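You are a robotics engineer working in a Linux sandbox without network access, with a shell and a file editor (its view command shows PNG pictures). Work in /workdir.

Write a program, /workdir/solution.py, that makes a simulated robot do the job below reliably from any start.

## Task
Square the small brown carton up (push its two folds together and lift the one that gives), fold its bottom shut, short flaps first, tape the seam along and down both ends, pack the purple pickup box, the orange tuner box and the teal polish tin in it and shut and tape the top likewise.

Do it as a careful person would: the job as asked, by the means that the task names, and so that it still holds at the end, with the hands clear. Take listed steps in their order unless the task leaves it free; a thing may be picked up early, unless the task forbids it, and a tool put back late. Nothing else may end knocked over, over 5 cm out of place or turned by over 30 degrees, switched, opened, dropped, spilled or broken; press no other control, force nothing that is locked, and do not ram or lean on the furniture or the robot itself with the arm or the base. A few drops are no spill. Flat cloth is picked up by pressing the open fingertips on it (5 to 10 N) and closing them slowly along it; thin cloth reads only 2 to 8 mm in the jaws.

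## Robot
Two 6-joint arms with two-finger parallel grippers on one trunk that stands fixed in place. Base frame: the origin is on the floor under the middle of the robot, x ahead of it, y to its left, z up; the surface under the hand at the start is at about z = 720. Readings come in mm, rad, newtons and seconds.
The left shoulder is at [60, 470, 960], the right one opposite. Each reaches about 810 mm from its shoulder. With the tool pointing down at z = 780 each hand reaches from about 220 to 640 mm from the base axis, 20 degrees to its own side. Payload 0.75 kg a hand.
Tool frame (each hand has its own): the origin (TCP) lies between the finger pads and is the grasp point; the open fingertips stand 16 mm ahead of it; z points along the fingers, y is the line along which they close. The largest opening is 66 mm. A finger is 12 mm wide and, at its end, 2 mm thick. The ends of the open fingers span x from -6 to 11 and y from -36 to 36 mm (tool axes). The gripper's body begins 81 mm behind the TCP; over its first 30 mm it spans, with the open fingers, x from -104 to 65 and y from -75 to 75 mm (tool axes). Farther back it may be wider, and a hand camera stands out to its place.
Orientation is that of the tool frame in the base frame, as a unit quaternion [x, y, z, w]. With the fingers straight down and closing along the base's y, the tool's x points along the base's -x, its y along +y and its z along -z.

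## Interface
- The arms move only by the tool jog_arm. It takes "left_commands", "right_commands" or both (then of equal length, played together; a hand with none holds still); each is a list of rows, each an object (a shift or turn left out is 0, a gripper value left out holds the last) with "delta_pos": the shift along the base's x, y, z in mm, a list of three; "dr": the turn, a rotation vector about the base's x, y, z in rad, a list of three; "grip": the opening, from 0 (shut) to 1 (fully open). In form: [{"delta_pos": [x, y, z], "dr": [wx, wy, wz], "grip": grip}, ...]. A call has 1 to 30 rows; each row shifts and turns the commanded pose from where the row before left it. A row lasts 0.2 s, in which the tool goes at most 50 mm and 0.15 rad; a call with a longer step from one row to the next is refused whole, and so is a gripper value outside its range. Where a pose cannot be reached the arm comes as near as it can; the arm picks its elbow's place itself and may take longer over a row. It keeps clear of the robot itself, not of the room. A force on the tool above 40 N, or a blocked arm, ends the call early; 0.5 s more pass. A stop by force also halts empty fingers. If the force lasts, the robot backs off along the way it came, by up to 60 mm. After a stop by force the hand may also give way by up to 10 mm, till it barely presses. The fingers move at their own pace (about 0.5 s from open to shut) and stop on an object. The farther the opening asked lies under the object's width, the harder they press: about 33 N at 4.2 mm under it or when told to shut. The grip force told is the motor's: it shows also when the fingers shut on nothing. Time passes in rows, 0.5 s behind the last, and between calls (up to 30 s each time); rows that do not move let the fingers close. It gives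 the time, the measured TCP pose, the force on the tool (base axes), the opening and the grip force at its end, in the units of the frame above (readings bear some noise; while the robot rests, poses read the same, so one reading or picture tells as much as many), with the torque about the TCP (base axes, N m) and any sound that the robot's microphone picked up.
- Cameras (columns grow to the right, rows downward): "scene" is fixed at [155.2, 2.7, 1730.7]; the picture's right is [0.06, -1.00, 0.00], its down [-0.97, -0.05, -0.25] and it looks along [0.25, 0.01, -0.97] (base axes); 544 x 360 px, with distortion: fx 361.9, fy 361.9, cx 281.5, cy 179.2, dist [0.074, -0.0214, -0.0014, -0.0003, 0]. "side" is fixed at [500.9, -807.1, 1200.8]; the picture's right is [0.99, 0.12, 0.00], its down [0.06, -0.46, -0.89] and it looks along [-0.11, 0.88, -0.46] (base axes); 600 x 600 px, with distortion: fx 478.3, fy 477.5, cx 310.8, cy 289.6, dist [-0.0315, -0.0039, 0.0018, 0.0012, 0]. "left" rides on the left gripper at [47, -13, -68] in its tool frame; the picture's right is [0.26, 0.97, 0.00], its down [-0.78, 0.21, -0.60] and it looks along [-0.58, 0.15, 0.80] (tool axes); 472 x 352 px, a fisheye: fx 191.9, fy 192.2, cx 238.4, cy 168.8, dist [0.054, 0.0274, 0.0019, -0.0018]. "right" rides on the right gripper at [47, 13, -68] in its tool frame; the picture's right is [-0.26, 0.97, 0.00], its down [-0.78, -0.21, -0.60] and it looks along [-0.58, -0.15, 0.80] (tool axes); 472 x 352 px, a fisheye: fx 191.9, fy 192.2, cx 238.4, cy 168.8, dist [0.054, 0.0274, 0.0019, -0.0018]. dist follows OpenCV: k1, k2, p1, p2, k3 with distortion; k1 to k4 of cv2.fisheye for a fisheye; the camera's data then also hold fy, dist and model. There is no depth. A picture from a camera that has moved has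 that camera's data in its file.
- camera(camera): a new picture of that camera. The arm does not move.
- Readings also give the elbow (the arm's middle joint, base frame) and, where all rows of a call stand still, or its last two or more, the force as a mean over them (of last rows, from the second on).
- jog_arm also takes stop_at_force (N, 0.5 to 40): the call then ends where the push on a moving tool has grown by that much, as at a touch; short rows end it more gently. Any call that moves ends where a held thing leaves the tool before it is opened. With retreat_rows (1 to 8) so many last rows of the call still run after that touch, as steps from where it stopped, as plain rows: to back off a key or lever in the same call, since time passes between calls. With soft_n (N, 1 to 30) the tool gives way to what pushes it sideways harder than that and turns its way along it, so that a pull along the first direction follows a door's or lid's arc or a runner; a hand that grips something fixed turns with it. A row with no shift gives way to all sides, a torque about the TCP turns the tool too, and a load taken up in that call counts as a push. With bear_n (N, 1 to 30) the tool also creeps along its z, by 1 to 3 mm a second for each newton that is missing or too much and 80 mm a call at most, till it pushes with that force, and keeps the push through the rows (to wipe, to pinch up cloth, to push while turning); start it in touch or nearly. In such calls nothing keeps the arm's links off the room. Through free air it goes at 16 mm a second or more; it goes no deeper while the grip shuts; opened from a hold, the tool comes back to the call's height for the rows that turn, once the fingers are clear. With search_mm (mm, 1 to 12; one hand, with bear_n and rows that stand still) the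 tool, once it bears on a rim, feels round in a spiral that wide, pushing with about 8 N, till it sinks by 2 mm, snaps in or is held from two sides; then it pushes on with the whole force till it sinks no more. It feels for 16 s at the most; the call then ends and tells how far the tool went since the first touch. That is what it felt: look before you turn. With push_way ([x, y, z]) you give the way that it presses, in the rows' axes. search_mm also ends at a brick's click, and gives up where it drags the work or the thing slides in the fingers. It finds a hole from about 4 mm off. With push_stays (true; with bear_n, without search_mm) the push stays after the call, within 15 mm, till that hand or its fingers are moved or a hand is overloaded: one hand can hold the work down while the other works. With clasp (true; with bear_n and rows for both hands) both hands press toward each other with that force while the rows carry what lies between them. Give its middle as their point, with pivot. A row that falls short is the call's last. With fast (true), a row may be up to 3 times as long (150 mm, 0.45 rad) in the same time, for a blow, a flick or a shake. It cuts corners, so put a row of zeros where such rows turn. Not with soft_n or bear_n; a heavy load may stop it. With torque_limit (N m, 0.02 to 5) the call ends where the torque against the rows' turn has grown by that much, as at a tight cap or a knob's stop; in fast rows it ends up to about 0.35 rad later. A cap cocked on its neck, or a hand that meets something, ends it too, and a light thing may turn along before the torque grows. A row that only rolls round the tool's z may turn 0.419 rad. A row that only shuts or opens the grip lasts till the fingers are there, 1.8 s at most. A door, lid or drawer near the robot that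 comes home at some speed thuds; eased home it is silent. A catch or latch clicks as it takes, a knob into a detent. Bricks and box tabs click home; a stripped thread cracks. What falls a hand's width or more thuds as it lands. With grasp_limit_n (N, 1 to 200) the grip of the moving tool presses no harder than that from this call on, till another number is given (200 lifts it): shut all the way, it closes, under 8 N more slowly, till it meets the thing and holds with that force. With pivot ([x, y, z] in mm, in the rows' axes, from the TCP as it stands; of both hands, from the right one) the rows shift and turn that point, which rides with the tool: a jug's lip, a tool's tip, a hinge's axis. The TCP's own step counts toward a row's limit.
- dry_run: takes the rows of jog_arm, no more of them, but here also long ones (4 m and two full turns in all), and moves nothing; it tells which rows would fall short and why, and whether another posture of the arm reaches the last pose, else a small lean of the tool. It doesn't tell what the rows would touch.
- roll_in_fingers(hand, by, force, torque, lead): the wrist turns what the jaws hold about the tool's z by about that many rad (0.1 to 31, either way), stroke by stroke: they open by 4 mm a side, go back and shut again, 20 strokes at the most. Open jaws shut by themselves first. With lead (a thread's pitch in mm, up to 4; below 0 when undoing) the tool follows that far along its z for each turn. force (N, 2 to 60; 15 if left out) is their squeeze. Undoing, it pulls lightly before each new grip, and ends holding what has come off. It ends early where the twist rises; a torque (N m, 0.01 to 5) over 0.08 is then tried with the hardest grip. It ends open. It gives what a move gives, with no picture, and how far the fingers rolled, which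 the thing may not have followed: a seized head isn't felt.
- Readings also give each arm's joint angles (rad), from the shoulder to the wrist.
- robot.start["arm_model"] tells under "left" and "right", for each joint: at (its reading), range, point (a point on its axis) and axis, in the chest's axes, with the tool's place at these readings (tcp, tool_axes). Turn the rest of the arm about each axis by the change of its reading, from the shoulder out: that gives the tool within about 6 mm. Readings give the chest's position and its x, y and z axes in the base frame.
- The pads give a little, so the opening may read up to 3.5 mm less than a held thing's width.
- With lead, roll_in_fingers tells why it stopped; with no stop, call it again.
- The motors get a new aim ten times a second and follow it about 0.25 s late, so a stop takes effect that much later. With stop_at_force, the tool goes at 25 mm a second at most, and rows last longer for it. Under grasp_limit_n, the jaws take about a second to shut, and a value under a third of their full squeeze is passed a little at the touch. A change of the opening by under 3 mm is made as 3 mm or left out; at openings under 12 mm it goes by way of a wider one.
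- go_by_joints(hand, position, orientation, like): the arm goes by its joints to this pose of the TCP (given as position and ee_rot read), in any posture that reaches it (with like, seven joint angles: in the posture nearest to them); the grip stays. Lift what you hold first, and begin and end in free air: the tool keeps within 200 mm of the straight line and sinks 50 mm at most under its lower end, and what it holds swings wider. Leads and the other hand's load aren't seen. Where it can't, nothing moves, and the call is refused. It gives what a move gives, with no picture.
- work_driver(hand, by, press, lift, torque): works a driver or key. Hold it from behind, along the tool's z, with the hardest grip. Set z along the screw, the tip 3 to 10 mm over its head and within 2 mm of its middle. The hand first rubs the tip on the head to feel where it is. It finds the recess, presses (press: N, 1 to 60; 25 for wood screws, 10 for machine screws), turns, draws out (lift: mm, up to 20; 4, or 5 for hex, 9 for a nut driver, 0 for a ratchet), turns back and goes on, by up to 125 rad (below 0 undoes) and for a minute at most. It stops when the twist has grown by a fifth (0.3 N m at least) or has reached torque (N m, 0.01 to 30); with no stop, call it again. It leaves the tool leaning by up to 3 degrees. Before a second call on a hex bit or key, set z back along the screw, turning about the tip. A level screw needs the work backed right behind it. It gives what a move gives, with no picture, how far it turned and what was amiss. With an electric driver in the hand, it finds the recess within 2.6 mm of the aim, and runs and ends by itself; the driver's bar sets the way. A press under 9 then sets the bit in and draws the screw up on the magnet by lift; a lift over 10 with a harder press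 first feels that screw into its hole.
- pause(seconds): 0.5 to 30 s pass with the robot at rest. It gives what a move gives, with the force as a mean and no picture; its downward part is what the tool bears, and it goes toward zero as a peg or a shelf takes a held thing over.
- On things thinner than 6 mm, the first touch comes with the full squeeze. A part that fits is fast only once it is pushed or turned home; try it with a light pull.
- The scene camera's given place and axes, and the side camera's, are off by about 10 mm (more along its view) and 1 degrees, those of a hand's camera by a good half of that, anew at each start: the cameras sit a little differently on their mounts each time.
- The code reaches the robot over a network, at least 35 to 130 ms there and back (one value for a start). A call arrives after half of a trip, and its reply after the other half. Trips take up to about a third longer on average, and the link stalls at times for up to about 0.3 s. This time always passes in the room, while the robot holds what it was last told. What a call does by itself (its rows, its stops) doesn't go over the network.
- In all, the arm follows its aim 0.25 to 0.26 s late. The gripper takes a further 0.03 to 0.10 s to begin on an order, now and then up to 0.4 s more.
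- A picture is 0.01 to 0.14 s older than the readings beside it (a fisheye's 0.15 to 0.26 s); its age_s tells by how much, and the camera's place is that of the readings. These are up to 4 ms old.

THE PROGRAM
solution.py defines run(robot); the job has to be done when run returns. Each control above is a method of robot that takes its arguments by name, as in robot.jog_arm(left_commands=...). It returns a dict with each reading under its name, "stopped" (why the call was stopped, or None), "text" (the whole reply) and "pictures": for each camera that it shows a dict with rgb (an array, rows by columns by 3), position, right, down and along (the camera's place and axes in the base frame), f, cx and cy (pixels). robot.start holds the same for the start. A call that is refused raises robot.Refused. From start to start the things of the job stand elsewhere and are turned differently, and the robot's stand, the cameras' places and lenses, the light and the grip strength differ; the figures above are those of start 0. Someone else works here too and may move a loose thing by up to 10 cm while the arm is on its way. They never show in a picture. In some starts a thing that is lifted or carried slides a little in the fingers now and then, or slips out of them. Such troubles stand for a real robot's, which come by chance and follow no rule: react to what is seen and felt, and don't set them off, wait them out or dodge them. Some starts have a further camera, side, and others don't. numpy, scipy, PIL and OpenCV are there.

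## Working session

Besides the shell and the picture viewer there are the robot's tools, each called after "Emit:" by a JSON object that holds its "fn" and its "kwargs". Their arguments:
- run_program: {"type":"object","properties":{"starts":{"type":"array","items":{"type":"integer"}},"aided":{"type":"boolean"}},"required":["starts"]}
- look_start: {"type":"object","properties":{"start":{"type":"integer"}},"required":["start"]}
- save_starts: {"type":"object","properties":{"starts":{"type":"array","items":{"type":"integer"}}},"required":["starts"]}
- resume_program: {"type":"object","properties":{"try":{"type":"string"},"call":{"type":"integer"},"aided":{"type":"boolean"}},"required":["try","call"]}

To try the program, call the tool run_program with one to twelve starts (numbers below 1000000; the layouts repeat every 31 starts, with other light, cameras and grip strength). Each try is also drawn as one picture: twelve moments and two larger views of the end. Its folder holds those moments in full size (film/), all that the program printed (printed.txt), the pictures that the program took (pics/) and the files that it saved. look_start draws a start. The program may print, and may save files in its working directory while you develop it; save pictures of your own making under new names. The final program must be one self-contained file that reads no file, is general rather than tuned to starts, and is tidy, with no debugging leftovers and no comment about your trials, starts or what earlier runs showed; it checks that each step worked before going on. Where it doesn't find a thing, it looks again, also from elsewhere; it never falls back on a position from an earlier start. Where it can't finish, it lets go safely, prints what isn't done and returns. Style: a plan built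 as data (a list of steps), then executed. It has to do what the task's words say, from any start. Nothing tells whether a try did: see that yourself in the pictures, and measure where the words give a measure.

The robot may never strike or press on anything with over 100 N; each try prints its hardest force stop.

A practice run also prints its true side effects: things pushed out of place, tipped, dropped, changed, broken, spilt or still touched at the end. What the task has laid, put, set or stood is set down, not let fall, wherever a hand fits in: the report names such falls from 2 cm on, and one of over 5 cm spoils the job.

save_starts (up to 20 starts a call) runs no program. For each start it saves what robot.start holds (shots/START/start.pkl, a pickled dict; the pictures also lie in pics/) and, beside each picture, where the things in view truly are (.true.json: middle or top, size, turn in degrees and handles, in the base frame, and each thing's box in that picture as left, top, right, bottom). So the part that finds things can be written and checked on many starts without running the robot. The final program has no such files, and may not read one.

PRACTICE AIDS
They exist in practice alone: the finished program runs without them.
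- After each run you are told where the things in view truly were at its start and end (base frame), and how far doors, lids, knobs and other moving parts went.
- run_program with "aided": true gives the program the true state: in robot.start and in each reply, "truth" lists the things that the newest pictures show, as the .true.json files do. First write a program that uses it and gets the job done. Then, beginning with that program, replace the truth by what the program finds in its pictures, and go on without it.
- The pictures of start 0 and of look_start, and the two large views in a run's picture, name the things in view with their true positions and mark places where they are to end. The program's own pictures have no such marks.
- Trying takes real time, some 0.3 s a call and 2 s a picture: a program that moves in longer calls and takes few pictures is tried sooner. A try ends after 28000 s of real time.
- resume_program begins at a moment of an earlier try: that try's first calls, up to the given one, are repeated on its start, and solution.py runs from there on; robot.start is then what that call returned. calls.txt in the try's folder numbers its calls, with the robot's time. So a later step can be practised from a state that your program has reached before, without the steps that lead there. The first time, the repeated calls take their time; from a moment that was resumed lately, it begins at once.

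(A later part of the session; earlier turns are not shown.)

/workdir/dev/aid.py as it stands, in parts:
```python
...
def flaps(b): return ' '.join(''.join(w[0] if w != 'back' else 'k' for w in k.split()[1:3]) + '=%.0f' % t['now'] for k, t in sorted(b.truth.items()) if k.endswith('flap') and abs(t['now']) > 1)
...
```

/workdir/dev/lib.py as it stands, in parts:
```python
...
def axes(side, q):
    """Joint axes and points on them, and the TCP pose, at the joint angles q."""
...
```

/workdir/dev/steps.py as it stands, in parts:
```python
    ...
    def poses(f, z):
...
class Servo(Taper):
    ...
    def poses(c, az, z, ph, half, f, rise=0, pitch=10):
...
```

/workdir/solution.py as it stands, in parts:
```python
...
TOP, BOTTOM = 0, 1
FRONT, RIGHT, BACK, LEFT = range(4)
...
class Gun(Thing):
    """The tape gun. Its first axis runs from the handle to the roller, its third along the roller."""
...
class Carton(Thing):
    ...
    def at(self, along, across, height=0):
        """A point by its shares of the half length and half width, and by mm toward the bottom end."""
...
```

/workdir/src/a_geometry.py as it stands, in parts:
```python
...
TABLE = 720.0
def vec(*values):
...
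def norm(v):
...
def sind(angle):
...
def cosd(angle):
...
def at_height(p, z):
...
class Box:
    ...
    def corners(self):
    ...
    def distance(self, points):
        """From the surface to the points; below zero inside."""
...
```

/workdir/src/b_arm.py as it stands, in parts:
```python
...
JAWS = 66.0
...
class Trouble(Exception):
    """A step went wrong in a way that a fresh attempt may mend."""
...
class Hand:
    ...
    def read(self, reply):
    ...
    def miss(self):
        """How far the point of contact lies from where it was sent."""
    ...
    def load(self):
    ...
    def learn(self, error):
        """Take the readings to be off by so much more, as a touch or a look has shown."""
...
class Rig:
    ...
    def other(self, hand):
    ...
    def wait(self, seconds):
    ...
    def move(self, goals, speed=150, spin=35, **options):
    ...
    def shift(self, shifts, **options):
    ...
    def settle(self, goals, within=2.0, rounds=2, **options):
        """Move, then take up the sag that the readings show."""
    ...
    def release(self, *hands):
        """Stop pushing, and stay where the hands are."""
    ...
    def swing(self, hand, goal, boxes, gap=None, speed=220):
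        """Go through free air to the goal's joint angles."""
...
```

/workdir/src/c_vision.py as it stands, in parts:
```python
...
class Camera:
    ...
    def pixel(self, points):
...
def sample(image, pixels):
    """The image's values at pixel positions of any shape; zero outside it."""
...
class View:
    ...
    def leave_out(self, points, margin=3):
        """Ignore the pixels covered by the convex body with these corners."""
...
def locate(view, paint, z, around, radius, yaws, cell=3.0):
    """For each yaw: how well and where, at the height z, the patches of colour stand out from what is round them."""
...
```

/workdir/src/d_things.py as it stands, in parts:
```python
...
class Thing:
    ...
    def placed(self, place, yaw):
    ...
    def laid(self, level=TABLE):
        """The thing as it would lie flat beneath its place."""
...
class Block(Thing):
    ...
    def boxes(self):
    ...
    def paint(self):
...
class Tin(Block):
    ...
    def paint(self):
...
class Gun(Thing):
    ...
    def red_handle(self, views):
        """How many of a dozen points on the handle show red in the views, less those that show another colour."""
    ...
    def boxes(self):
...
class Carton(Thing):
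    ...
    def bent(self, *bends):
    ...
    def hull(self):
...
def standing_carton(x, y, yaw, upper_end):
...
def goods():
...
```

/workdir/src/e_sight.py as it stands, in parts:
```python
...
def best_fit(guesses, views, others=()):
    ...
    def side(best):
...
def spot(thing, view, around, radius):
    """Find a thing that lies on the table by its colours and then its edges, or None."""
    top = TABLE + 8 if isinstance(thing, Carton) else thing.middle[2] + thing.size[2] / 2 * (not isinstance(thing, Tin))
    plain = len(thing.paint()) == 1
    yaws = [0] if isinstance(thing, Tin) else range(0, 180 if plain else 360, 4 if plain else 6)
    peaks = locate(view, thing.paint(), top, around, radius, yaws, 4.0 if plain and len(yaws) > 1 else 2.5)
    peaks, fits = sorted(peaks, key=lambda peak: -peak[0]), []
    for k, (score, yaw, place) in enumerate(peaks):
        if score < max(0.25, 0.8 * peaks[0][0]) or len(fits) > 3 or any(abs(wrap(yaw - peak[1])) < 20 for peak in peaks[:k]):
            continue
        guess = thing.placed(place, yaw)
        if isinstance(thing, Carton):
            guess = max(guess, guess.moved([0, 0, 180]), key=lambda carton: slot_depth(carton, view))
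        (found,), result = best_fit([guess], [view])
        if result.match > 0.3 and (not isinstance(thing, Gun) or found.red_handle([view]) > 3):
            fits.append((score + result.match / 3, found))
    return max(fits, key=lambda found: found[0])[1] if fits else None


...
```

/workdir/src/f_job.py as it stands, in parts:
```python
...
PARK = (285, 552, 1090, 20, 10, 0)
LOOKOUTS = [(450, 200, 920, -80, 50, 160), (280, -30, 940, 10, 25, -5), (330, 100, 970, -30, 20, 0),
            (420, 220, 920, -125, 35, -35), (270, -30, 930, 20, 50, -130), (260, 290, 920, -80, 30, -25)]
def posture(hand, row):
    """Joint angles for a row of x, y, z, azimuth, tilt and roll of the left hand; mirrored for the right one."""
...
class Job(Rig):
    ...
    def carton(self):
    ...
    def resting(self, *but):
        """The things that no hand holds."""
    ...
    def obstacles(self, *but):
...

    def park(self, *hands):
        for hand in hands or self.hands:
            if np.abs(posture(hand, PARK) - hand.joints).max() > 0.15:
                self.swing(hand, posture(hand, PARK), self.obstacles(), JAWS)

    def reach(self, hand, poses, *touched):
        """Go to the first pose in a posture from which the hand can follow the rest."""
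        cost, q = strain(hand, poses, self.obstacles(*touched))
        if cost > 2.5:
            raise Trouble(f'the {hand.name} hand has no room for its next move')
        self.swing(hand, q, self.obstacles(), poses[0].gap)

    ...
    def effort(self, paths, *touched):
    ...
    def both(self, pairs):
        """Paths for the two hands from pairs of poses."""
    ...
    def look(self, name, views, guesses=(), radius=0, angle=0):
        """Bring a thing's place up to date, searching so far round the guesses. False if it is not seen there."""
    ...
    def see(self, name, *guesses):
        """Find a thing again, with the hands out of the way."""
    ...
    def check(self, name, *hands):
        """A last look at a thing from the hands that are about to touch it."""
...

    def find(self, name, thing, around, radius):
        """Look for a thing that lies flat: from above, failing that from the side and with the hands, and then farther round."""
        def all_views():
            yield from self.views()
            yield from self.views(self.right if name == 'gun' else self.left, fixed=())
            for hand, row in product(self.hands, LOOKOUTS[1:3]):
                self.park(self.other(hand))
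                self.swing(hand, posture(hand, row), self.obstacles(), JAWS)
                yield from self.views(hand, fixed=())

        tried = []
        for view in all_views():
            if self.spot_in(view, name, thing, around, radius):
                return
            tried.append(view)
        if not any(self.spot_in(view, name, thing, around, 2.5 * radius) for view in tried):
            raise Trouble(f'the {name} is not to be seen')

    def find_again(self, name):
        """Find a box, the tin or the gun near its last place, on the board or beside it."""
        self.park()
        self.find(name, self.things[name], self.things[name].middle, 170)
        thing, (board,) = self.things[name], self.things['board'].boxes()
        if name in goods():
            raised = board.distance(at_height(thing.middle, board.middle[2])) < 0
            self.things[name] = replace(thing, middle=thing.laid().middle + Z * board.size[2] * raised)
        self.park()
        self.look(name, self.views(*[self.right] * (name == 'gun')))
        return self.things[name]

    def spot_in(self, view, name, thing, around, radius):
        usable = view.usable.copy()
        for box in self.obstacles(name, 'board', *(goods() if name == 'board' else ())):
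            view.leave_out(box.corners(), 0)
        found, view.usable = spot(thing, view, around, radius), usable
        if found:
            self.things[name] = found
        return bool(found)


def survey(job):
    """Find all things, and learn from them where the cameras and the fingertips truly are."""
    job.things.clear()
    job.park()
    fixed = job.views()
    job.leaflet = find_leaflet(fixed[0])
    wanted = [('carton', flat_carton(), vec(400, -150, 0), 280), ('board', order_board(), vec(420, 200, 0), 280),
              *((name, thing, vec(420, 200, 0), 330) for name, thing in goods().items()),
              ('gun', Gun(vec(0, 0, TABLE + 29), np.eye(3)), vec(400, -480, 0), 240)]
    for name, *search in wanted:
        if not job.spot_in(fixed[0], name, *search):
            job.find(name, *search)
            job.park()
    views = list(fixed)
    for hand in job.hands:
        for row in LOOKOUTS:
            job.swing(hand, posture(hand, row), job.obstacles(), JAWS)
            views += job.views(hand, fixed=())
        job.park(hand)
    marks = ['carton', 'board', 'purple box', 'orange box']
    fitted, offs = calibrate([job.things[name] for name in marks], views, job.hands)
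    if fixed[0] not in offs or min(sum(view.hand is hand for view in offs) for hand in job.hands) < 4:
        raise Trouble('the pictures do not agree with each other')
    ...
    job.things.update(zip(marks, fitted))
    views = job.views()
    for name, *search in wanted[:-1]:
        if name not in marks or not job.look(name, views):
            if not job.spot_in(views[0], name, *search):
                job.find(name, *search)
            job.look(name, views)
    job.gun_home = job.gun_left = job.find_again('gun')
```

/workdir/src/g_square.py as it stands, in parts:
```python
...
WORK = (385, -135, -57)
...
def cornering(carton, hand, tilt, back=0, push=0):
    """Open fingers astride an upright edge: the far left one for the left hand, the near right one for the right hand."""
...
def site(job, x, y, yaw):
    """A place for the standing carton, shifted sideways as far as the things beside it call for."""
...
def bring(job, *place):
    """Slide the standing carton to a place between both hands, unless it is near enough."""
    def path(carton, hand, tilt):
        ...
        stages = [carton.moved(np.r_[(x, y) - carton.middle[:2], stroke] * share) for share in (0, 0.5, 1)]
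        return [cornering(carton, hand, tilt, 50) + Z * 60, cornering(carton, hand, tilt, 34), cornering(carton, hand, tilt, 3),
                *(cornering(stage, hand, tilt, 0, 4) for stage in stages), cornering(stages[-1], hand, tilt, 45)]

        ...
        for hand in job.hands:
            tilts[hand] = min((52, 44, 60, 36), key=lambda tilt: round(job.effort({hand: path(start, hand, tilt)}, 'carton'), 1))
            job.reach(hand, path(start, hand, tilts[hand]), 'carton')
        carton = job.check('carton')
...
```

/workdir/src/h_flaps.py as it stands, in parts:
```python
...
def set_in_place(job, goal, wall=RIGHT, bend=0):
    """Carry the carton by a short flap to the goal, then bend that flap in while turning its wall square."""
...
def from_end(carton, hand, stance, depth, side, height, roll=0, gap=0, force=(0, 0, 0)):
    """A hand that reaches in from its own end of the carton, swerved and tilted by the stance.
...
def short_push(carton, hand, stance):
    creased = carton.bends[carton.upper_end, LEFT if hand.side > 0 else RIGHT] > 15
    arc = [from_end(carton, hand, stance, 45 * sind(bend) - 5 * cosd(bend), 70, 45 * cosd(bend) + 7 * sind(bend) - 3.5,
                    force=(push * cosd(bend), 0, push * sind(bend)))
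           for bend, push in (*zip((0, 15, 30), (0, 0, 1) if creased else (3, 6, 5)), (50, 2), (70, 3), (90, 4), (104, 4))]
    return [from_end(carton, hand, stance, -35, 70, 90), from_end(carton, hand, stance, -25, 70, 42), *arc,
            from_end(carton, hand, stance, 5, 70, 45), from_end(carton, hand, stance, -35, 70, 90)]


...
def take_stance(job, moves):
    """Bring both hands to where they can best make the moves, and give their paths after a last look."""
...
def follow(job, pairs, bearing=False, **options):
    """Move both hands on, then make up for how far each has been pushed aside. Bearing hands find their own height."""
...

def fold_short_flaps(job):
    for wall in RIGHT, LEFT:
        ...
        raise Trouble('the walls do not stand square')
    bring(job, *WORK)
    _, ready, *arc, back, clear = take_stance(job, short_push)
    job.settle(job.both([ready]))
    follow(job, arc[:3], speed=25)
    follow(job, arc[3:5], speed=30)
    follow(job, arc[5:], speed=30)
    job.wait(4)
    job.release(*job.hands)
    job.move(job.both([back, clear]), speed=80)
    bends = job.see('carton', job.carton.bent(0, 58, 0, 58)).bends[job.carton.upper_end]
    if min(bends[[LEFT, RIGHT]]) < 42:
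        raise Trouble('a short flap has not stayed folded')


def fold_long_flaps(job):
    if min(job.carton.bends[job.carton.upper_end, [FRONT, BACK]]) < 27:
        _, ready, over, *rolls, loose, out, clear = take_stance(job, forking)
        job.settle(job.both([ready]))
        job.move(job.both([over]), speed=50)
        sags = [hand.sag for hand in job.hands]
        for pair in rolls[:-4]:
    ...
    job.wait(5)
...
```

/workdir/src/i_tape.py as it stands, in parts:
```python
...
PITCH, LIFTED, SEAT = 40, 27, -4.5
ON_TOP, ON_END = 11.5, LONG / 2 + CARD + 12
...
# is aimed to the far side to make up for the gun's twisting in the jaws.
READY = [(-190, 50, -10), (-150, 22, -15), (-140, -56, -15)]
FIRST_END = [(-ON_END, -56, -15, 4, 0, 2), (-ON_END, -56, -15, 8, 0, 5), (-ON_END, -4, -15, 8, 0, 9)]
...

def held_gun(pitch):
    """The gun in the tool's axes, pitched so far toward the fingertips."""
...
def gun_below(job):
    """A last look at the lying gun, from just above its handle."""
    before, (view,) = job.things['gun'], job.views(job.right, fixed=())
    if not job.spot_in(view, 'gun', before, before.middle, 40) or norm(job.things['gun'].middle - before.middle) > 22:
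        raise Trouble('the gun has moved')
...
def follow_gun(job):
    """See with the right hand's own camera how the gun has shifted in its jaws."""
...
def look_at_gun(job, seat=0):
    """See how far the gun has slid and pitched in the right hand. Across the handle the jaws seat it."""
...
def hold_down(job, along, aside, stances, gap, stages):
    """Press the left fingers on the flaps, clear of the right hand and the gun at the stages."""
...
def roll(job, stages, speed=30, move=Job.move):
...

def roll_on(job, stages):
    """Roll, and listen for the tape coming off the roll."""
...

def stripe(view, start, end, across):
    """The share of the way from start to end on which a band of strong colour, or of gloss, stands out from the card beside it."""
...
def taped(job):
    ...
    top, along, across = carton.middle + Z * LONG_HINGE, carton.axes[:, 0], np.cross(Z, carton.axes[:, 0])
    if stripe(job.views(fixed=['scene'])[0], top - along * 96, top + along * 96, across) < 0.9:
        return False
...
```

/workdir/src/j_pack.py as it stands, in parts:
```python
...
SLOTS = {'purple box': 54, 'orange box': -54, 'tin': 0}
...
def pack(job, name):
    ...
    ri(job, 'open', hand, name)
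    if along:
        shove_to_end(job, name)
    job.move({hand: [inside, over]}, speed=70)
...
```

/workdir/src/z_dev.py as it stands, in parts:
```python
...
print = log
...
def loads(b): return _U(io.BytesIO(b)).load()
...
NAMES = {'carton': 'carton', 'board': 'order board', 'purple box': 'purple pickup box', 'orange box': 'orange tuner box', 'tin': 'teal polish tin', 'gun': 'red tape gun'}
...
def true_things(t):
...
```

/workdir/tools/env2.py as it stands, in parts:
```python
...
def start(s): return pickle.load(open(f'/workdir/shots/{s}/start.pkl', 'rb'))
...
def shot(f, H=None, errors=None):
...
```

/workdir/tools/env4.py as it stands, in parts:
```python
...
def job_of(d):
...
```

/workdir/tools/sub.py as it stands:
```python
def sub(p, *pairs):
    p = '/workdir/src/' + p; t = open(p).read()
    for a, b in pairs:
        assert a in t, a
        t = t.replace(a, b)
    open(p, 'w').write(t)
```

```bash
cd /workdir; cat > /tmp/e.py <<'EOF'
exec(open('/workdir/tools/sub.py').read())
s = open('/workdir/src/i_tape.py').read()
i, j = s.index('READY = ['), s.index('def held_gun')
s = s[:i] + '''READY = [(-190, 50, -10), (-150, 22, -15), (-140, -56, -15, 0, 0, -3)]
FIRST_END = [(-ON_END, -56, -15, 4, 0, -1), (-ON_END, -56, -15, 8, 0, 2), (-ON_END, -4, -15, 8, 0, 6)]
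FIRST_CORNER = [(-ON_END, -4, -14, 0, 0, 0), (-135, 24, -14)]
FIRST_HALF = [(-60, ON_TOP, 0, 1, 8, 5), (-12, ON_TOP, 0, 1, 8, 5), (-12, ON_TOP, 0, 0, 8, 4)]
SECOND_HALF = [(40, ON_TOP, 10, 1, 8, 2), (70, ON_TOP, 28, 2, 8, 2), (88, ON_TOP, 45, 1, 7, 3), (108, ON_TOP, 53, 1, 7, 4)]
SECOND_CORNER = [(120, 13, 53, 0, 1, 5), (144, 8, 53, 0, 0, 2)]
SECOND_END = [(ON_END, -16, 54, -4, 0, 3), (ON_END, -16, 54, -8, 0, 7), (ON_END, -35, 54, -8, 1, 11), (ON_END, -62, 48, -8, 1, 13)]
CUT = [(ON_END, -62, 41, -7, 0, 12), (ON_END, -61, 34, -7, 0, 12), (ON_END + 3, -60, 26, -6, 0, 10)]
AWAY = [(160, -50, 25), (160, 60, 20)]


''' + s[j:]
i, j = s.index('def roll_on('), s.index('def stripe(')
s = s[:i] + '''def land_on_first_end(job):
    roll(job, READY[2:], 60, Job.settle)
    return FIRST_END


def land_on_top(job):
    """Set the roller down just beyond the first edge; farther on, if it drops off the edge. The stages from there on."""
    for along in (-85, -72, -60):
        roll(job, [(along, 24, -6, 0, 0, 2)], move=Job.settle)
        roll(job, [(along, ON_TOP, -6, 0, 6, 3)])
        if job.right.miss[2] > -5:
            return FIRST_HALF
        roll(job, FIRST_CORNER[-1:])
    raise Trouble('the roller does not come to rest on the flaps')


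def land_on_second_end(job):
    """Bring the roller against the second end just under the edge; lower, if it rides up. The stages from there on."""
    for height in (-16, -25, -34):
        roll(job, [(144, height, 53, 0, 0, -1)], move=Job.settle)
        roll(job, [(ON_END - 4, height, 54, 0, 0, 1), (ON_END, height, 54, -3, 0, 3)])
        if job.right.miss @ job.carton.axes[:, 0] < 12:
            return [(stage[0], min(stage[1], height), *stage[2:]) for stage in SECOND_END]
        roll(job, SECOND_CORNER[-1:])
    raise Trouble('the roller does not come to rest on the end')


def lay(job, land, retreat):
    """Land the roller and roll on, listening for the tape coming off the roll. If it stays silent, try to either side."""
    for aside in (-11, 22, -11):
        stages, job.sounds = land(job), ''
        roll(job, stages)
        if 'rip' in job.sounds:
            return
        roll(job, [retreat])
        job.right.learn(np.cross(Z, job.carton.axes[:, 0]) * aside)
    raise Trouble('the tape does not take hold')


def tape_first_half(job):
    hold_down(job, 40, 0, [(0, 42), (0, 38), (0, 47)], JAWS, FIRST_HALF[-1:])
    roll(job, READY[1:2], 80, Job.settle)
    job.check('carton', job.left)
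    look_at_gun(job, SEAT)
    lay(job, land_on_first_end, (-142, -4, -15))
    roll(job, FIRST_CORNER)
    follow_gun(job)
    lay(job, land_on_top, (-14, 28, 0))


def tape_second_half(job):
    left = job.left
    job.release(left)
    job.shift({left: Z * 30 - job.carton.axes[:, 0] * 25}, speed=60)
    job.shift({left: np.cross(Z, job.carton.axes[:, 0]) * 110}, speed=90)
    hold_down(job, 10, 53, product((-45, -55, -35), (54, 48, 60), (-45, 0)), 0, FIRST_HALF[-1:] + SECOND_HALF + CUT[:1])
    roll(job, SECOND_HALF + SECOND_CORNER)
    follow_gun(job)
    lay(job, land_on_second_end, (148, -58, 50))
    roll(job, CUT)
    roll(job, AWAY, 70)
    job.release(left)
    job.shift({left: Z * 25})
    job.park(left)


''' + s[j:]
s = s.replace('across) < 0.9:', 'across) < 1:')
s = s.replace('''    before, (view,) = job.things['gun'], job.views(job.right, fixed=())
    if not job.spot_in(view, 'gun', before, before.middle, 40) or''', '''    before = job.things['gun']
    if not job.spot_in(job.views(job.right, fixed=()), 'gun', before, before.middle, 40) or''')
open('/workdir/src/i_tape.py', 'w').write(s)

s = open('/workdir/src/f_job.py').read()
i, j = s.index('    def find(self'), s.index('def survey')
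s = s[:i] + '''    def find(self, name, thing, around, radius):
        """Look for a thing that lies flat: with the hands parked, then from elsewhere, and at last farther round."""
        def all_views():
            self.park()
            yield self.views(self.right if name == 'gun' else self.left)
            for hand, row in product(self.hands, LOOKOUTS[1:3]):
                self.park(self.other(hand))
                self.swing(hand, posture(hand, row), self.obstacles(), JAWS)
                yield self.views(hand, fixed=())

        tried = []
        for views in all_views():
            if self.spot_in(views, name, thing, around, radius):
                return
            tried.append(views)
        if not any(self.spot_in(views, name, thing, around, 2.5 * radius) for views in tried):
            raise Trouble(f'the {name} is not to be seen')

    def find_again(self, name):
        """Find a box, the tin or the gun near its last place, on the board or beside it."""
        self.find(name, self.things[name], self.things[name].middle, 170)
        thing, (board,) = self.things[name], self.things['board'].boxes()
        if name in goods():
            raised = board.distance(at_height(thing.middle, board.middle[2])) < 0
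            self.things[name] = replace(thing, middle=thing.laid().middle + Z * board.size[2] * raised)
            self.park()
            self.look(name, self.views(self.left))
        return self.things[name]

    def spot_in(self, views, name, thing, around, radius):
        """Whether the thing shows by its colours in any of the views from above, and then by its edges in all of them."""
        guesses = []
        for view in (copy(view) for view in views if view.name != 'side'):
            view.usable = view.usable.copy()
            for box in self.obstacles(name, 'board', *(goods() if name == 'board' else ())):
                view.leave_out(box.corners(), 0)
            guesses += spot(thing, view, around, radius)
        return bool(guesses) and self.look(name, views, guesses)


''' + s[j:]
open('/workdir/src/f_job.py', 'w').write(s)
sub('f_job.py',
('''              *((name, thing, vec(420, 200, 0), 330) for name, thing in goods().items()),
              ('gun', Gun(vec(0, 0, TABLE + 29), np.eye(3)), vec(400, -480, 0), 240)]
    for name, *search in wanted:
        if not job.spot_in(fixed[0], name, *search):
''', '''              *((name, thing, vec(420, 200, 0), 330) for name, thing in goods().items())]
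    for name, *search in wanted:
        if not job.spot_in(fixed[:1], name, *search):
'''),
('''    for name, *search in wanted[:-1]:
        if name not in marks or not job.look(name, views):
            if not job.spot_in(views[0], name, *search):
                job.find(name, *search)
            job.look(name, views)
    job.gun_home = job.gun_left = job.find_again('gun')
''', '''    for name, *search in wanted:
        if name not in marks or not job.look(name, views):
            job.find(name, *search)
    job.find('gun', Gun(vec(0, 0, TABLE + 29), np.eye(3)), vec(420, -470, 0), 240)
    job.gun_home = job.gun_left = job.things['gun']
'''))
sub('e_sight.py',
('''    """Find a thing that lies on the table by its colours and then its edges, or None."""''', '''    """Find a thing that lies on the table by its colours and then its edges: a list with the best find, if there is one."""'''),
('''        if result.match > 0.3 and (not isinstance(thing, Gun) or found.red_handle([view]) > 3):
            fits.append((score + result.match / 3, found))
    return max(fits, key=lambda found: found[0])[1] if fits else None
''', '''        if result.match > max(0.3, thing.plainly - score) and (not isinstance(thing, Gun) or found.red_handle([view]) > 3):
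            fits.append((score + result.match / 3, found))
    return [found for _, found in sorted(fits, key=lambda found: found[0])[-1:]]
'''))
EOF
python3 /tmp/e.py; cat > /tmp/a.py <<'EOF'
exec(open('/workdir/tools/env5.py').read())
import random; random.seed(2)
def best(thing, view, around, radius):
    top = TABLE + 8 if isinstance(thing, Carton) else thing.middle[2] + thing.size[2] / 2 * (not isinstance(thing, Tin)); plain = len(thing.paint()) == 1
    yaws = [0] if isinstance(thing, Tin) else range(0, 360, 6)
    score, yaw, place = max(locate(view, thing.paint(), top, around, radius, yaws, 2.5), key=lambda p: p[0])
    (found,), r = best_fit([thing.placed(place, yaw)], [view]); return found, score, r.match
R = {}
for d in sorted(_g.glob('/workdir/runs/0[78]*_*/s0003_scene.pkl'))[-45:]:
    v, t = shot(d, None, {}); T = true_things(t)
    for name in SLOTS:
        if name in T:
            f, s, m = best(T[name], v, T[name].middle, 40); R.setdefault((name, 'scene'), []).append((s + m, s, m))
for d in sorted(_g.glob('/workdir/runs/083_*')):
    job = job_of(d)
    for f in sorted(_g.glob(d + '/s*_left.pkl')) + sorted(_g.glob(d + '/s*_right.pkl')):
        n = int(f.split('/')[-1][1:5])
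        if n < 55: continue
        h = loads(pickle.load(open(f, 'rb'))[2])[int('right' in f)]
        if h.at.p[2] < 930 or random.random() < 0.5: continue
        v, t = shot(f, None, job.errors); T = true_things(t)
        for name in SLOTS:
            if name in T and t[NAMES[name]]['n'] == n and norm(T[name].middle - T['carton'].middle) > 160 and sample(v.usable, v.camera.pixel(T[name].middle)[None])[0] > 0.9:
                g, s, m = best(T[name], v, T[name].middle, 40); R.setdefault((name, 'hand'), []).append((s + m, s, m))
                g, s, m = best(T[name], v, vec(450, -100, 0), 120)
                if norm(g.middle - T[name].middle) > 30: R.setdefault((name, 'hand false'), []).append((s + m, s, m))
for k, v in R.items(): print(k, len(v), *[np.percentile(np.array(v)[:, i] * 100, (0, 5, 20, 50, 90, 100)).round() for i in range(3)])
EOF
timeout 560 python3 /tmp/a.py
```

```text
('purple box', 'scene') 45 [119. 123. 137. 145. 153. 162.] [36. 49. 62. 70. 76. 78.] [65. 67. 71. 77. 82. 84.]
('orange box', 'scene') 45 [108. 124. 130. 134. 147. 152.] [31. 53. 60. 64. 67. 72.] [61. 63. 68. 72. 79. 85.]
('tin', 'scene') 45 [115. 118. 126. 134. 149. 158.] [57. 60. 68. 74. 82. 88.] [49. 51. 54. 60. 73. 79.]
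('tin', 'hand') 56 [  9.  52.  93. 104. 120. 128.] [ 0. 24. 49. 64. 68. 73.] [ 9. 28. 34. 44. 54. 57.]
('tin', 'hand false') 56 [ 0.  0.  0. 16. 61. 94.] [ 0.  0.  0.  4. 28. 60.] [ 0.  0.  0. 10. 37. 51.]
('orange box', 'hand') 53 [  7.  27.  69.  99. 131. 142.] [ 4. 13. 29. 44. 57. 63.] [ 2. 13. 37. 57. 75. 79.]
('orange box', 'hand false') 53 [ 0.  0. 11. 44. 80. 93.] [ 0.  0.  1. 17. 46. 56.] [ 0.  0.  7. 23. 41. 56.]
('purple box', 'hand') 49 [ 12.  27.  50. 120. 145. 152.] [ 5. 12. 23. 54. 69. 76.] [ 8. 15. 29. 62. 76. 79.]
('purple box', 'hand false') 45 [ 0.  1. 20. 38. 56. 64.] [ 0.  0.  3. 13. 23. 41.] [ 0.  0. 12. 23. 35. 48.]
```

```bash
cd /workdir; python3 - <<'EOF'
import pickle, glob
for s, k in (('080_start43', 'teal polish tin'), ('082_start45', 'purple pickup box'), ('082_start45', 'orange tuner box'), ('082_start49', 'purple pickup box')):
    last=None; out=[]
    for f in sorted(glob.glob('runs/%s/s*.pkl' % s)):
        t=pickle.load(open(f,'rb'))[1][k]; v=(t['centre'],t['yaw'],t['tilt'])
        if last is None or abs(v[0][0]-last[0][0])+abs(v[0][1]-last[0][1])>15 or abs(v[2]-last[2])>10: out.append('%s %s y%d t%d' % (f.split('/')[-1][1:5], [int(x) for x in v[0]], v[1], v[2])); last=v
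    print(s, k[:6], *out, sep=' | ')
EOF
cat > /tmp/e.py <<'EOF'
exec(open('/workdir/tools/sub.py').read())
sub('e_sight.py',
('''    peaks, fits = sorted(peaks, key=lambda peak: -peak[0]), []
''', '''    peaks, fits = sorted(peaks, key=lambda peak: -peak[0]), []
    needed = 0.97 if isinstance(thing, Block) and thing.colour != 'any' else 0
'''), ('thing.plainly - score', 'needed - score'))
sub('f_job.py',
('''                self.swing(hand, posture(hand, PARK), self.obstacles(), JAWS)
''', '''                self.go(hand, posture(hand, PARK))
'''),
('''    def park(self, *hands):''', '''    def go(self, hand, joints, gap=JAWS):
        """Go through free air to the joint angles, round the carton rather than between its flaps."""
        self.swing(hand, joints, self.obstacles() + [thing.hull() for thing in self.resting() if isinstance(thing, Carton)], gap)

    def park(self, *hands):'''),
('self.swing(hand, q, self.obstacles(), poses[0].gap)', 'self.go(hand, q, poses[0].gap)'),
('self.swing(hand, posture(hand, row), self.obstacles(), JAWS)', 'self.go(hand, posture(hand, row))'),
('job.swing(hand, posture(hand, row), job.obstacles(), JAWS)', 'job.go(hand, posture(hand, row))'))
sub('g_square.py',
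('[cornering(carton, hand, tilt, 50) + Z * 60, cornering(carton, hand, tilt, 34), ', '[cornering(carton, hand, tilt, 56) + Z * 60, cornering(carton, hand, tilt, 48), '),
('''            tilts[hand] = min((52, 44, 60, 36), key=lambda tilt: round(job.effort({hand: path(start, hand, tilt)}, 'carton'), 1))
''', '''            tilts[hand] = min((52, 60, 44, 36), key=lambda tilt: round(job.effort({hand: path(start, hand, tilt)}, 'carton'), 1)
                              + max(0, 52 - tilt) / 16 * (start.upper_end == TOP))
'''))
sub('h_flaps.py',
('''    return [from_end(carton, hand, stance, -35, 70, 90), from_end(carton, hand, stance, -25, 70, 42), *arc,
            from_end(carton, hand, stance, 5, 70, 45), from_end(carton, hand, stance, -35, 70, 90)]
''', '''    under = [from_end(carton, hand, stance, depth, 70, height) for depth, height in (
        ((-75, 90), (-70, 24)) if bend < -12 else ((-35, 90), (-25, 42)))]
    return [*under, *arc, from_end(carton, hand, stance, 5, 70, 45), from_end(carton, hand, stance, -35, 70, 90)]


def spreading(carton, hand, stance):
    """Shut fingers inside a long flap, which bend it out of the short flaps' way."""
    return [from_end(carton, hand, (stance[0], stance[1] - 8), *place) for place in (
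        (85, 30, 130), (100, 28, 52), (100, -20, 48), (100, 22, 55), (85, 22, 130))]
'''),
('''    creased = carton.bends[carton.upper_end, LEFT if hand.side > 0 else RIGHT] > 15
    arc = [from_end(carton, hand, stance, 45 * sind(bend) - 5 * cosd(bend), 70, 45 * cosd(bend) + 7 * sind(bend) - 3.5,
                    force=(push * cosd(bend), 0, push * sind(bend)))
           for bend, push in (*zip((0, 15, 30), (0, 0, 1) if creased else (3, 6, 5)), (50, 2), (70, 3), (90, 4), (104, 4))]
''', '''    bend = carton.bends[carton.upper_end, LEFT if hand.side > 0 else RIGHT]
    arc = [from_end(carton, hand, stance, 45 * sind(angle) - 5 * cosd(angle), 70, 45 * cosd(angle) + 7 * sind(angle) - 3.5,
                    force=(push * cosd(angle), 0, push * sind(angle)))
           for angle, push in (*zip((0, 15, 30), (0, 0, 1) if bend > 15 else (3, 6, 5)), (50, 2), (70, 3), (90, 4), (104, 4))]
'''),
('''    bring(job, *WORK)
    _, ready, *arc, back, clear = take_stance(job, short_push)
    job.settle(job.both([ready]))
    follow(job, arc[:3], speed=25)
    follow(job, arc[3:5], speed=30)
    follow(job, arc[5:], speed=30)
    job.wait(4)
    job.release(*job.hands)
    job.move(job.both([back, clear]), speed=80)
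    bends = job.see('carton', job.carton.bent(0, 58, 0, 58)).bends[job.carton.upper_end]
    if min(bends[[LEFT, RIGHT]]) < 42:
        raise Trouble('a short flap has not stayed folded')
''', '''    bring(job, *WORK)
    if see_short_flaps(job)[[FRONT, BACK]].max() > 8:
        spread_long_flaps(job)
    start, ready, *arc, back, clear = take_stance(job, short_push)
    job.settle(job.both([ready]))
    follow(job, arc[:3], speed=25)
    if sum(hand.miss @ job.carton.axes[:, 0] * -hand.side for hand in job.hands) > 26:
        job.move(job.both([ready, start]), speed=60)
        job.see('carton')
        spread_long_flaps(job)
        raise Trouble('a long flap stood in the way of a short one')
    follow(job, arc[3:5], speed=30)
    follow(job, arc[5:], speed=30)
    job.wait(4)
    job.release(*job.hands)
    job.move(job.both([back, clear]), speed=80)
    job.things['carton'] = job.carton.bent(0, 58, 0, 58)
    if see_short_flaps(job)[[LEFT, RIGHT]].min() < 42:
        raise Trouble('a short flap has not stayed folded')
'''),
('''def fold_short_flaps(job):''', '''def see_short_flaps(job):
    """The bends of the upper flaps, where each short one may lean out, stand upright or be folded."""
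    carton = job.see('carton')
    front, _, back, _ = carton.bends[carton.upper_end]
    guesses = [carton.bent(front, right, back, left) for right, left in product((-35, 0, 28, 58), repeat=2)]
    job.look('carton', job.views(), [carton, *guesses])
    return job.carton.bends[carton.upper_end]


def spread_long_flaps(job):
    _, inside, out, back, clear = take_stance(job, spreading)
    job.settle(job.both([inside]), speed=70)
    follow(job, [out], speed=30)
    job.move(job.both([back, clear]), speed=70)
    job.see('carton', job.carton.bent(*job.carton.bends[job.carton.upper_end] * (0, 1, 0, 1) - (8, 0, 8, 0)))


def fold_short_flaps(job):'''))
EOF
python3 /tmp/e.py; python3 tools/undef.py | grep -v -E "unused local|SPY" | head; grep -h -A12 -E "^[0-9]+ == (11|3) " runs/083_start{51,59,62,66,55}/log.txt | grep -A2 -E "stances" | grep " l e" | cut -c1-140; for s in 51 59 66 55 50; do awk '/== (3|11) /{f=1} /== (4|12) /{f=0} f && /stances/{g=1} g && / l e/{print; g=0}' runs/083_start$s/log.txt | cut -c1-150; done
```

```text
080_start43 | teal p | 0003 [302, 288, 754] y-172 t0 | 0559 [302, 1, 745] y-173 t0 | 0601 [238, -24, 745] y-172 t0
082_start45 | purple | 0003 [416, 273, 749] y17 t0 | 0471 [289, 7, 740] y50 t0 | 0526 [460, -239, 747] y36 t0
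082_start45 | orange | 0003 [440, 181, 751] y10 t0 | 0555 [287, 12, 742] y51 t0 | 0584 [376, -133, 750] y34 t0
082_start49 | purple | 0003 [551, 174, 749] y-96 t0 | 0567 [296, 3, 740] y-130 t0 | 0623 [463, -239, 747] y-143 t0 | 0758 [450, -184, 747] y-143 t0
never used: ['RETRY', 'os', 'run']
members never used: ['persistent_id', 'persistent_load']
180  l e[-1 2 -1] f[-2 4 0] o0 r e[-1 -1 0] f[6 0 -1] o0 C[388 -131 841] d-56 th90 B[0 26 0 27]
689  l e[1 -2 1] f[-4 5 4] o0 r e[-1 0 -1] f[7 -2 1] o0 C[390 -138 772] d-56 th87 T[-1 30 -1 26]
207  l e[1 0 -1] f[-2 4 0] o0 r e[2 -1 -1] f[6 0 0] o0 C[391 -132 841] d-55 th89 B[0 27 0 28]
662  l e[1 1 -2] f[-4 5 3] o0 r e[1 0 0] f[7 -3 2] o0 C[384 -135 772] d-56 th88 T[0 29 0 25]
174  l e[1 0 -1] f[-3 4 0] o0 r e[2 -1 -2] f[5 0 0] o0 C[388 -130 841] d-55 th90 B[-1 31 0 32]
1059  l e[1 -1 0] f[-4 6 4] o0 r e[1 -1 -2] f[7 -2 0] o0 C[386 -140 772] d-57 th88 T[-1 30 -1 30]
198  l e[1 1 -2] f[-2 4 1] o0 r e[1 0 -2] f[6 0 0] o0 C[388 -132 841] d-56 th90 B[0 28 0 27]
216  l e[0 -1 -2] f[-1 4 1] o0 r e[0 -1 0] f[2 0 -2] o0 C[388 -130 841] d-56 th90 B[-1 27 0 29]
180  l e[-1 2 -1] f[-2 4 0] o0 r e[-1 -1 0] f[6 0 -1] o0 C[388 -131 841] d-56 th90 B[0 26 0 27]
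689  l e[1 -2 1] f[-4 5 4] o0 r e[-1 0 -1] f[7 -2 1] o0 C[390 -138 772] d-56 th87 T[-1 30 -1 26]
207  l e[1 0 -1] f[-2 4 0] o0 r e[2 -1 -1] f[6 0 0] o0 C[391 -132 841] d-55 th89 B[0 27 0 28]
662  l e[1 1 -2] f[-4 5 3] o0 r e[1 0 0] f[7 -3 2] o0 C[384 -135 772] d-56 th88 T[0 29 0 25]
198  l e[1 1 -2] f[-2 4 1] o0 r e[1 0 -2] f[6 0 0] o0 C[388 -132 841] d-56 th90 B[0 28 0 27]
685  l e[0 0 0] f[0 2 1] o0 r e[0 0 -1] f[1 0 1] o0 C[387 -140 772] d-58 th87
704  l e[0 -1 -1] f[-4 6 3] o0 r e[2 0 -1] f[7 -2 1] o0 C[387 -140 772] d-58 th87 T[0 29 -1 25]
216  l e[0 -1 -2] f[-1 4 1] o0 r e[0 -1 0] f[2 0 -2] o0 C[388 -130 841] d-56 th90 B[-1 27 0 29]
715  l e[-13 6 -19] f[-13 16 4] o0 r e[17 -26 -3] f[13 -11 -1] o0 C[389 -141 772] d-57 th88 T[0 2 5 3]
755  l e[-16 1 -15] f[-15 19 4] o0 r e[19 -27 -1] f[14 -14 -1] o0 C[389 -142 772] d-55 th88 T[0 2 5 3]
795  l e[-14 3 -17] f[-12 18 4] o0 r e[18 -28 -2] f[13 -13 -1] o0 C[390 -144 772] d-56 th88 T[0 2 5 3]
202  l e[2 1 -3] f[-2 3 0] o0 r e[1 0 -2] f[5 -1 0] o0 C[390 -132 841] d-55 th90 B[-1 28 0 31]
```

```bash
cd /workdir; cat > /tmp/e.py <<'EOF'
exec(open('/workdir/tools/sub.py').read())
s = open('/workdir/src/h_flaps.py').read()
i, j = s.index('def fold_short_flaps('), s.index('def fold_long_flaps(')
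s = s[:i] + '''def push_short_flaps(job):
    """Whether both short flaps give way to a push from either end, and stay folded."""
    start, ready, *arc, back, clear = take_stance(job, short_push)
    job.settle(job.both([ready]))
    follow(job, arc[:3], speed=25)
    if sum(hand.miss @ job.carton.axes[:, 0] * -hand.side for hand in job.hands) > 24:
        job.move(job.both([ready, start]), speed=60)
    else:
        follow(job, arc[3:5], speed=30)
        follow(job, arc[5:], speed=30)
        job.wait(4)
        job.release(*job.hands)
        job.move(job.both([back, clear]), speed=80)
        job.things['carton'] = job.carton.bent(0, 58, 0, 58)
    return see_short_flaps(job)[[LEFT, RIGHT]].min() > 42


def fold_short_flaps(job):
    for wall in RIGHT, LEFT:
        if job.carton.upper_end == BOTTOM and (job.carton.bends[BOTTOM, wall] < 18 or job.carton.shear < 80):
            set_in_place(job, standing_carton(*site(job, *WORK), BOTTOM), wall, 51)
    if abs(job.carton.shear - 90) > 10:
        raise Trouble('the walls do not stand square')
    bring(job, *WORK)
    if see_short_flaps(job)[[FRONT, BACK]].max() > 8 or not push_short_flaps(job):
        spread_long_flaps(job)
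        if not push_short_flaps(job):
            raise Trouble('a short flap has not stayed folded')


''' + s[j:]
open('/workdir/src/h_flaps.py', 'w').write(s)
sub('j_pack.py', ('''    if along:
        shove_to_end''', '''    if along and hand.at.p[2] < end.p[2] + 22:
        shove_to_end'''))
EOF
python3 /tmp/e.py; ls runs/083_start54/s05[01]* runs/083_start56/s04[34]*| tr '\n' ' '; python3 - <<'EOF'
import pickle, glob, cv2, numpy as np
ims=[]
for d, n in (('082_start49', 991), ('083_start54', 509), ('083_start56', 438), ('083_start56', 440)):
    f, = glob.glob('/workdir/runs/%s/s%04d_*.pkl' % (d, n)); p, t, _ = pickle.load(open(f, 'rb')); im = p['rgb']; ims.append(cv2.resize(im, (im.shape[1] * 400 // im.shape[0], 400))); print(t['red tape gun'])
w = max(i.shape[1] for i in ims); ims = [cv2.copyMakeBorder(i, 0, 0, 0, w - i.shape[1], 0) for i in ims]
cv2.imwrite('/workdir/view/m.png', np.vstack([np.hstack(ims[:2]), np.hstack(ims[2:])])[..., ::-1])
EOF
```

```text
runs/083_start54/s0509_scene.pkl runs/083_start54/s0510_side.pkl runs/083_start54/s0511_scene.pkl runs/083_start54/s0514_left.pkl runs/083_start54/s0517_right.pkl runs/083_start56/s0438_scene.pkl runs/083_start56/s0439_left.pkl runs/083_start56/s0440_right.pkl runs/083_start56/s0444_scene.pkl runs/083_start56/s0447_scene.pkl {'name': 'red tape gun', 'centre': [579.0, -452.0, 747.0], 'size': [307.0, 125.0, 58.0], 'yaw': 137.0, 'tilt': 176, 'foot_top_z': [707.0, 788.0], 'handles': [[636.0, -528.0, 741.0]], 'n': 991}
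{'name': 'red tape gun', 'centre': [586.0, -576.0, 748.0], 'size': [307.0, 125.0, 58.0], 'yaw': 150.0, 'tilt': 178, 'foot_top_z': [713.0, 783.0], 'handles': [[659.0, -638.0, 745.0]], 'n': 509}
{'name': 'red tape gun', 'centre': [648.0, -532.0, 748.0], 'size': [307.0, 125.0, 58.0], 'yaw': -176.0, 'tilt': 176, 'foot_top_z': [708.0, 787.0], 'handles': [[743.0, -542.0, 742.0]], 'n': 438}
{'name': 'red tape gun', 'centre': [648.0, -532.0, 748.0], 'size': [307.0, 125.0, 58.0], 'yaw': -176.0, 'tilt': 176, 'foot_top_z': [708.0, 787.0], 'handles': [[743.0, -542.0, 742.0]], 'n': 440}
```

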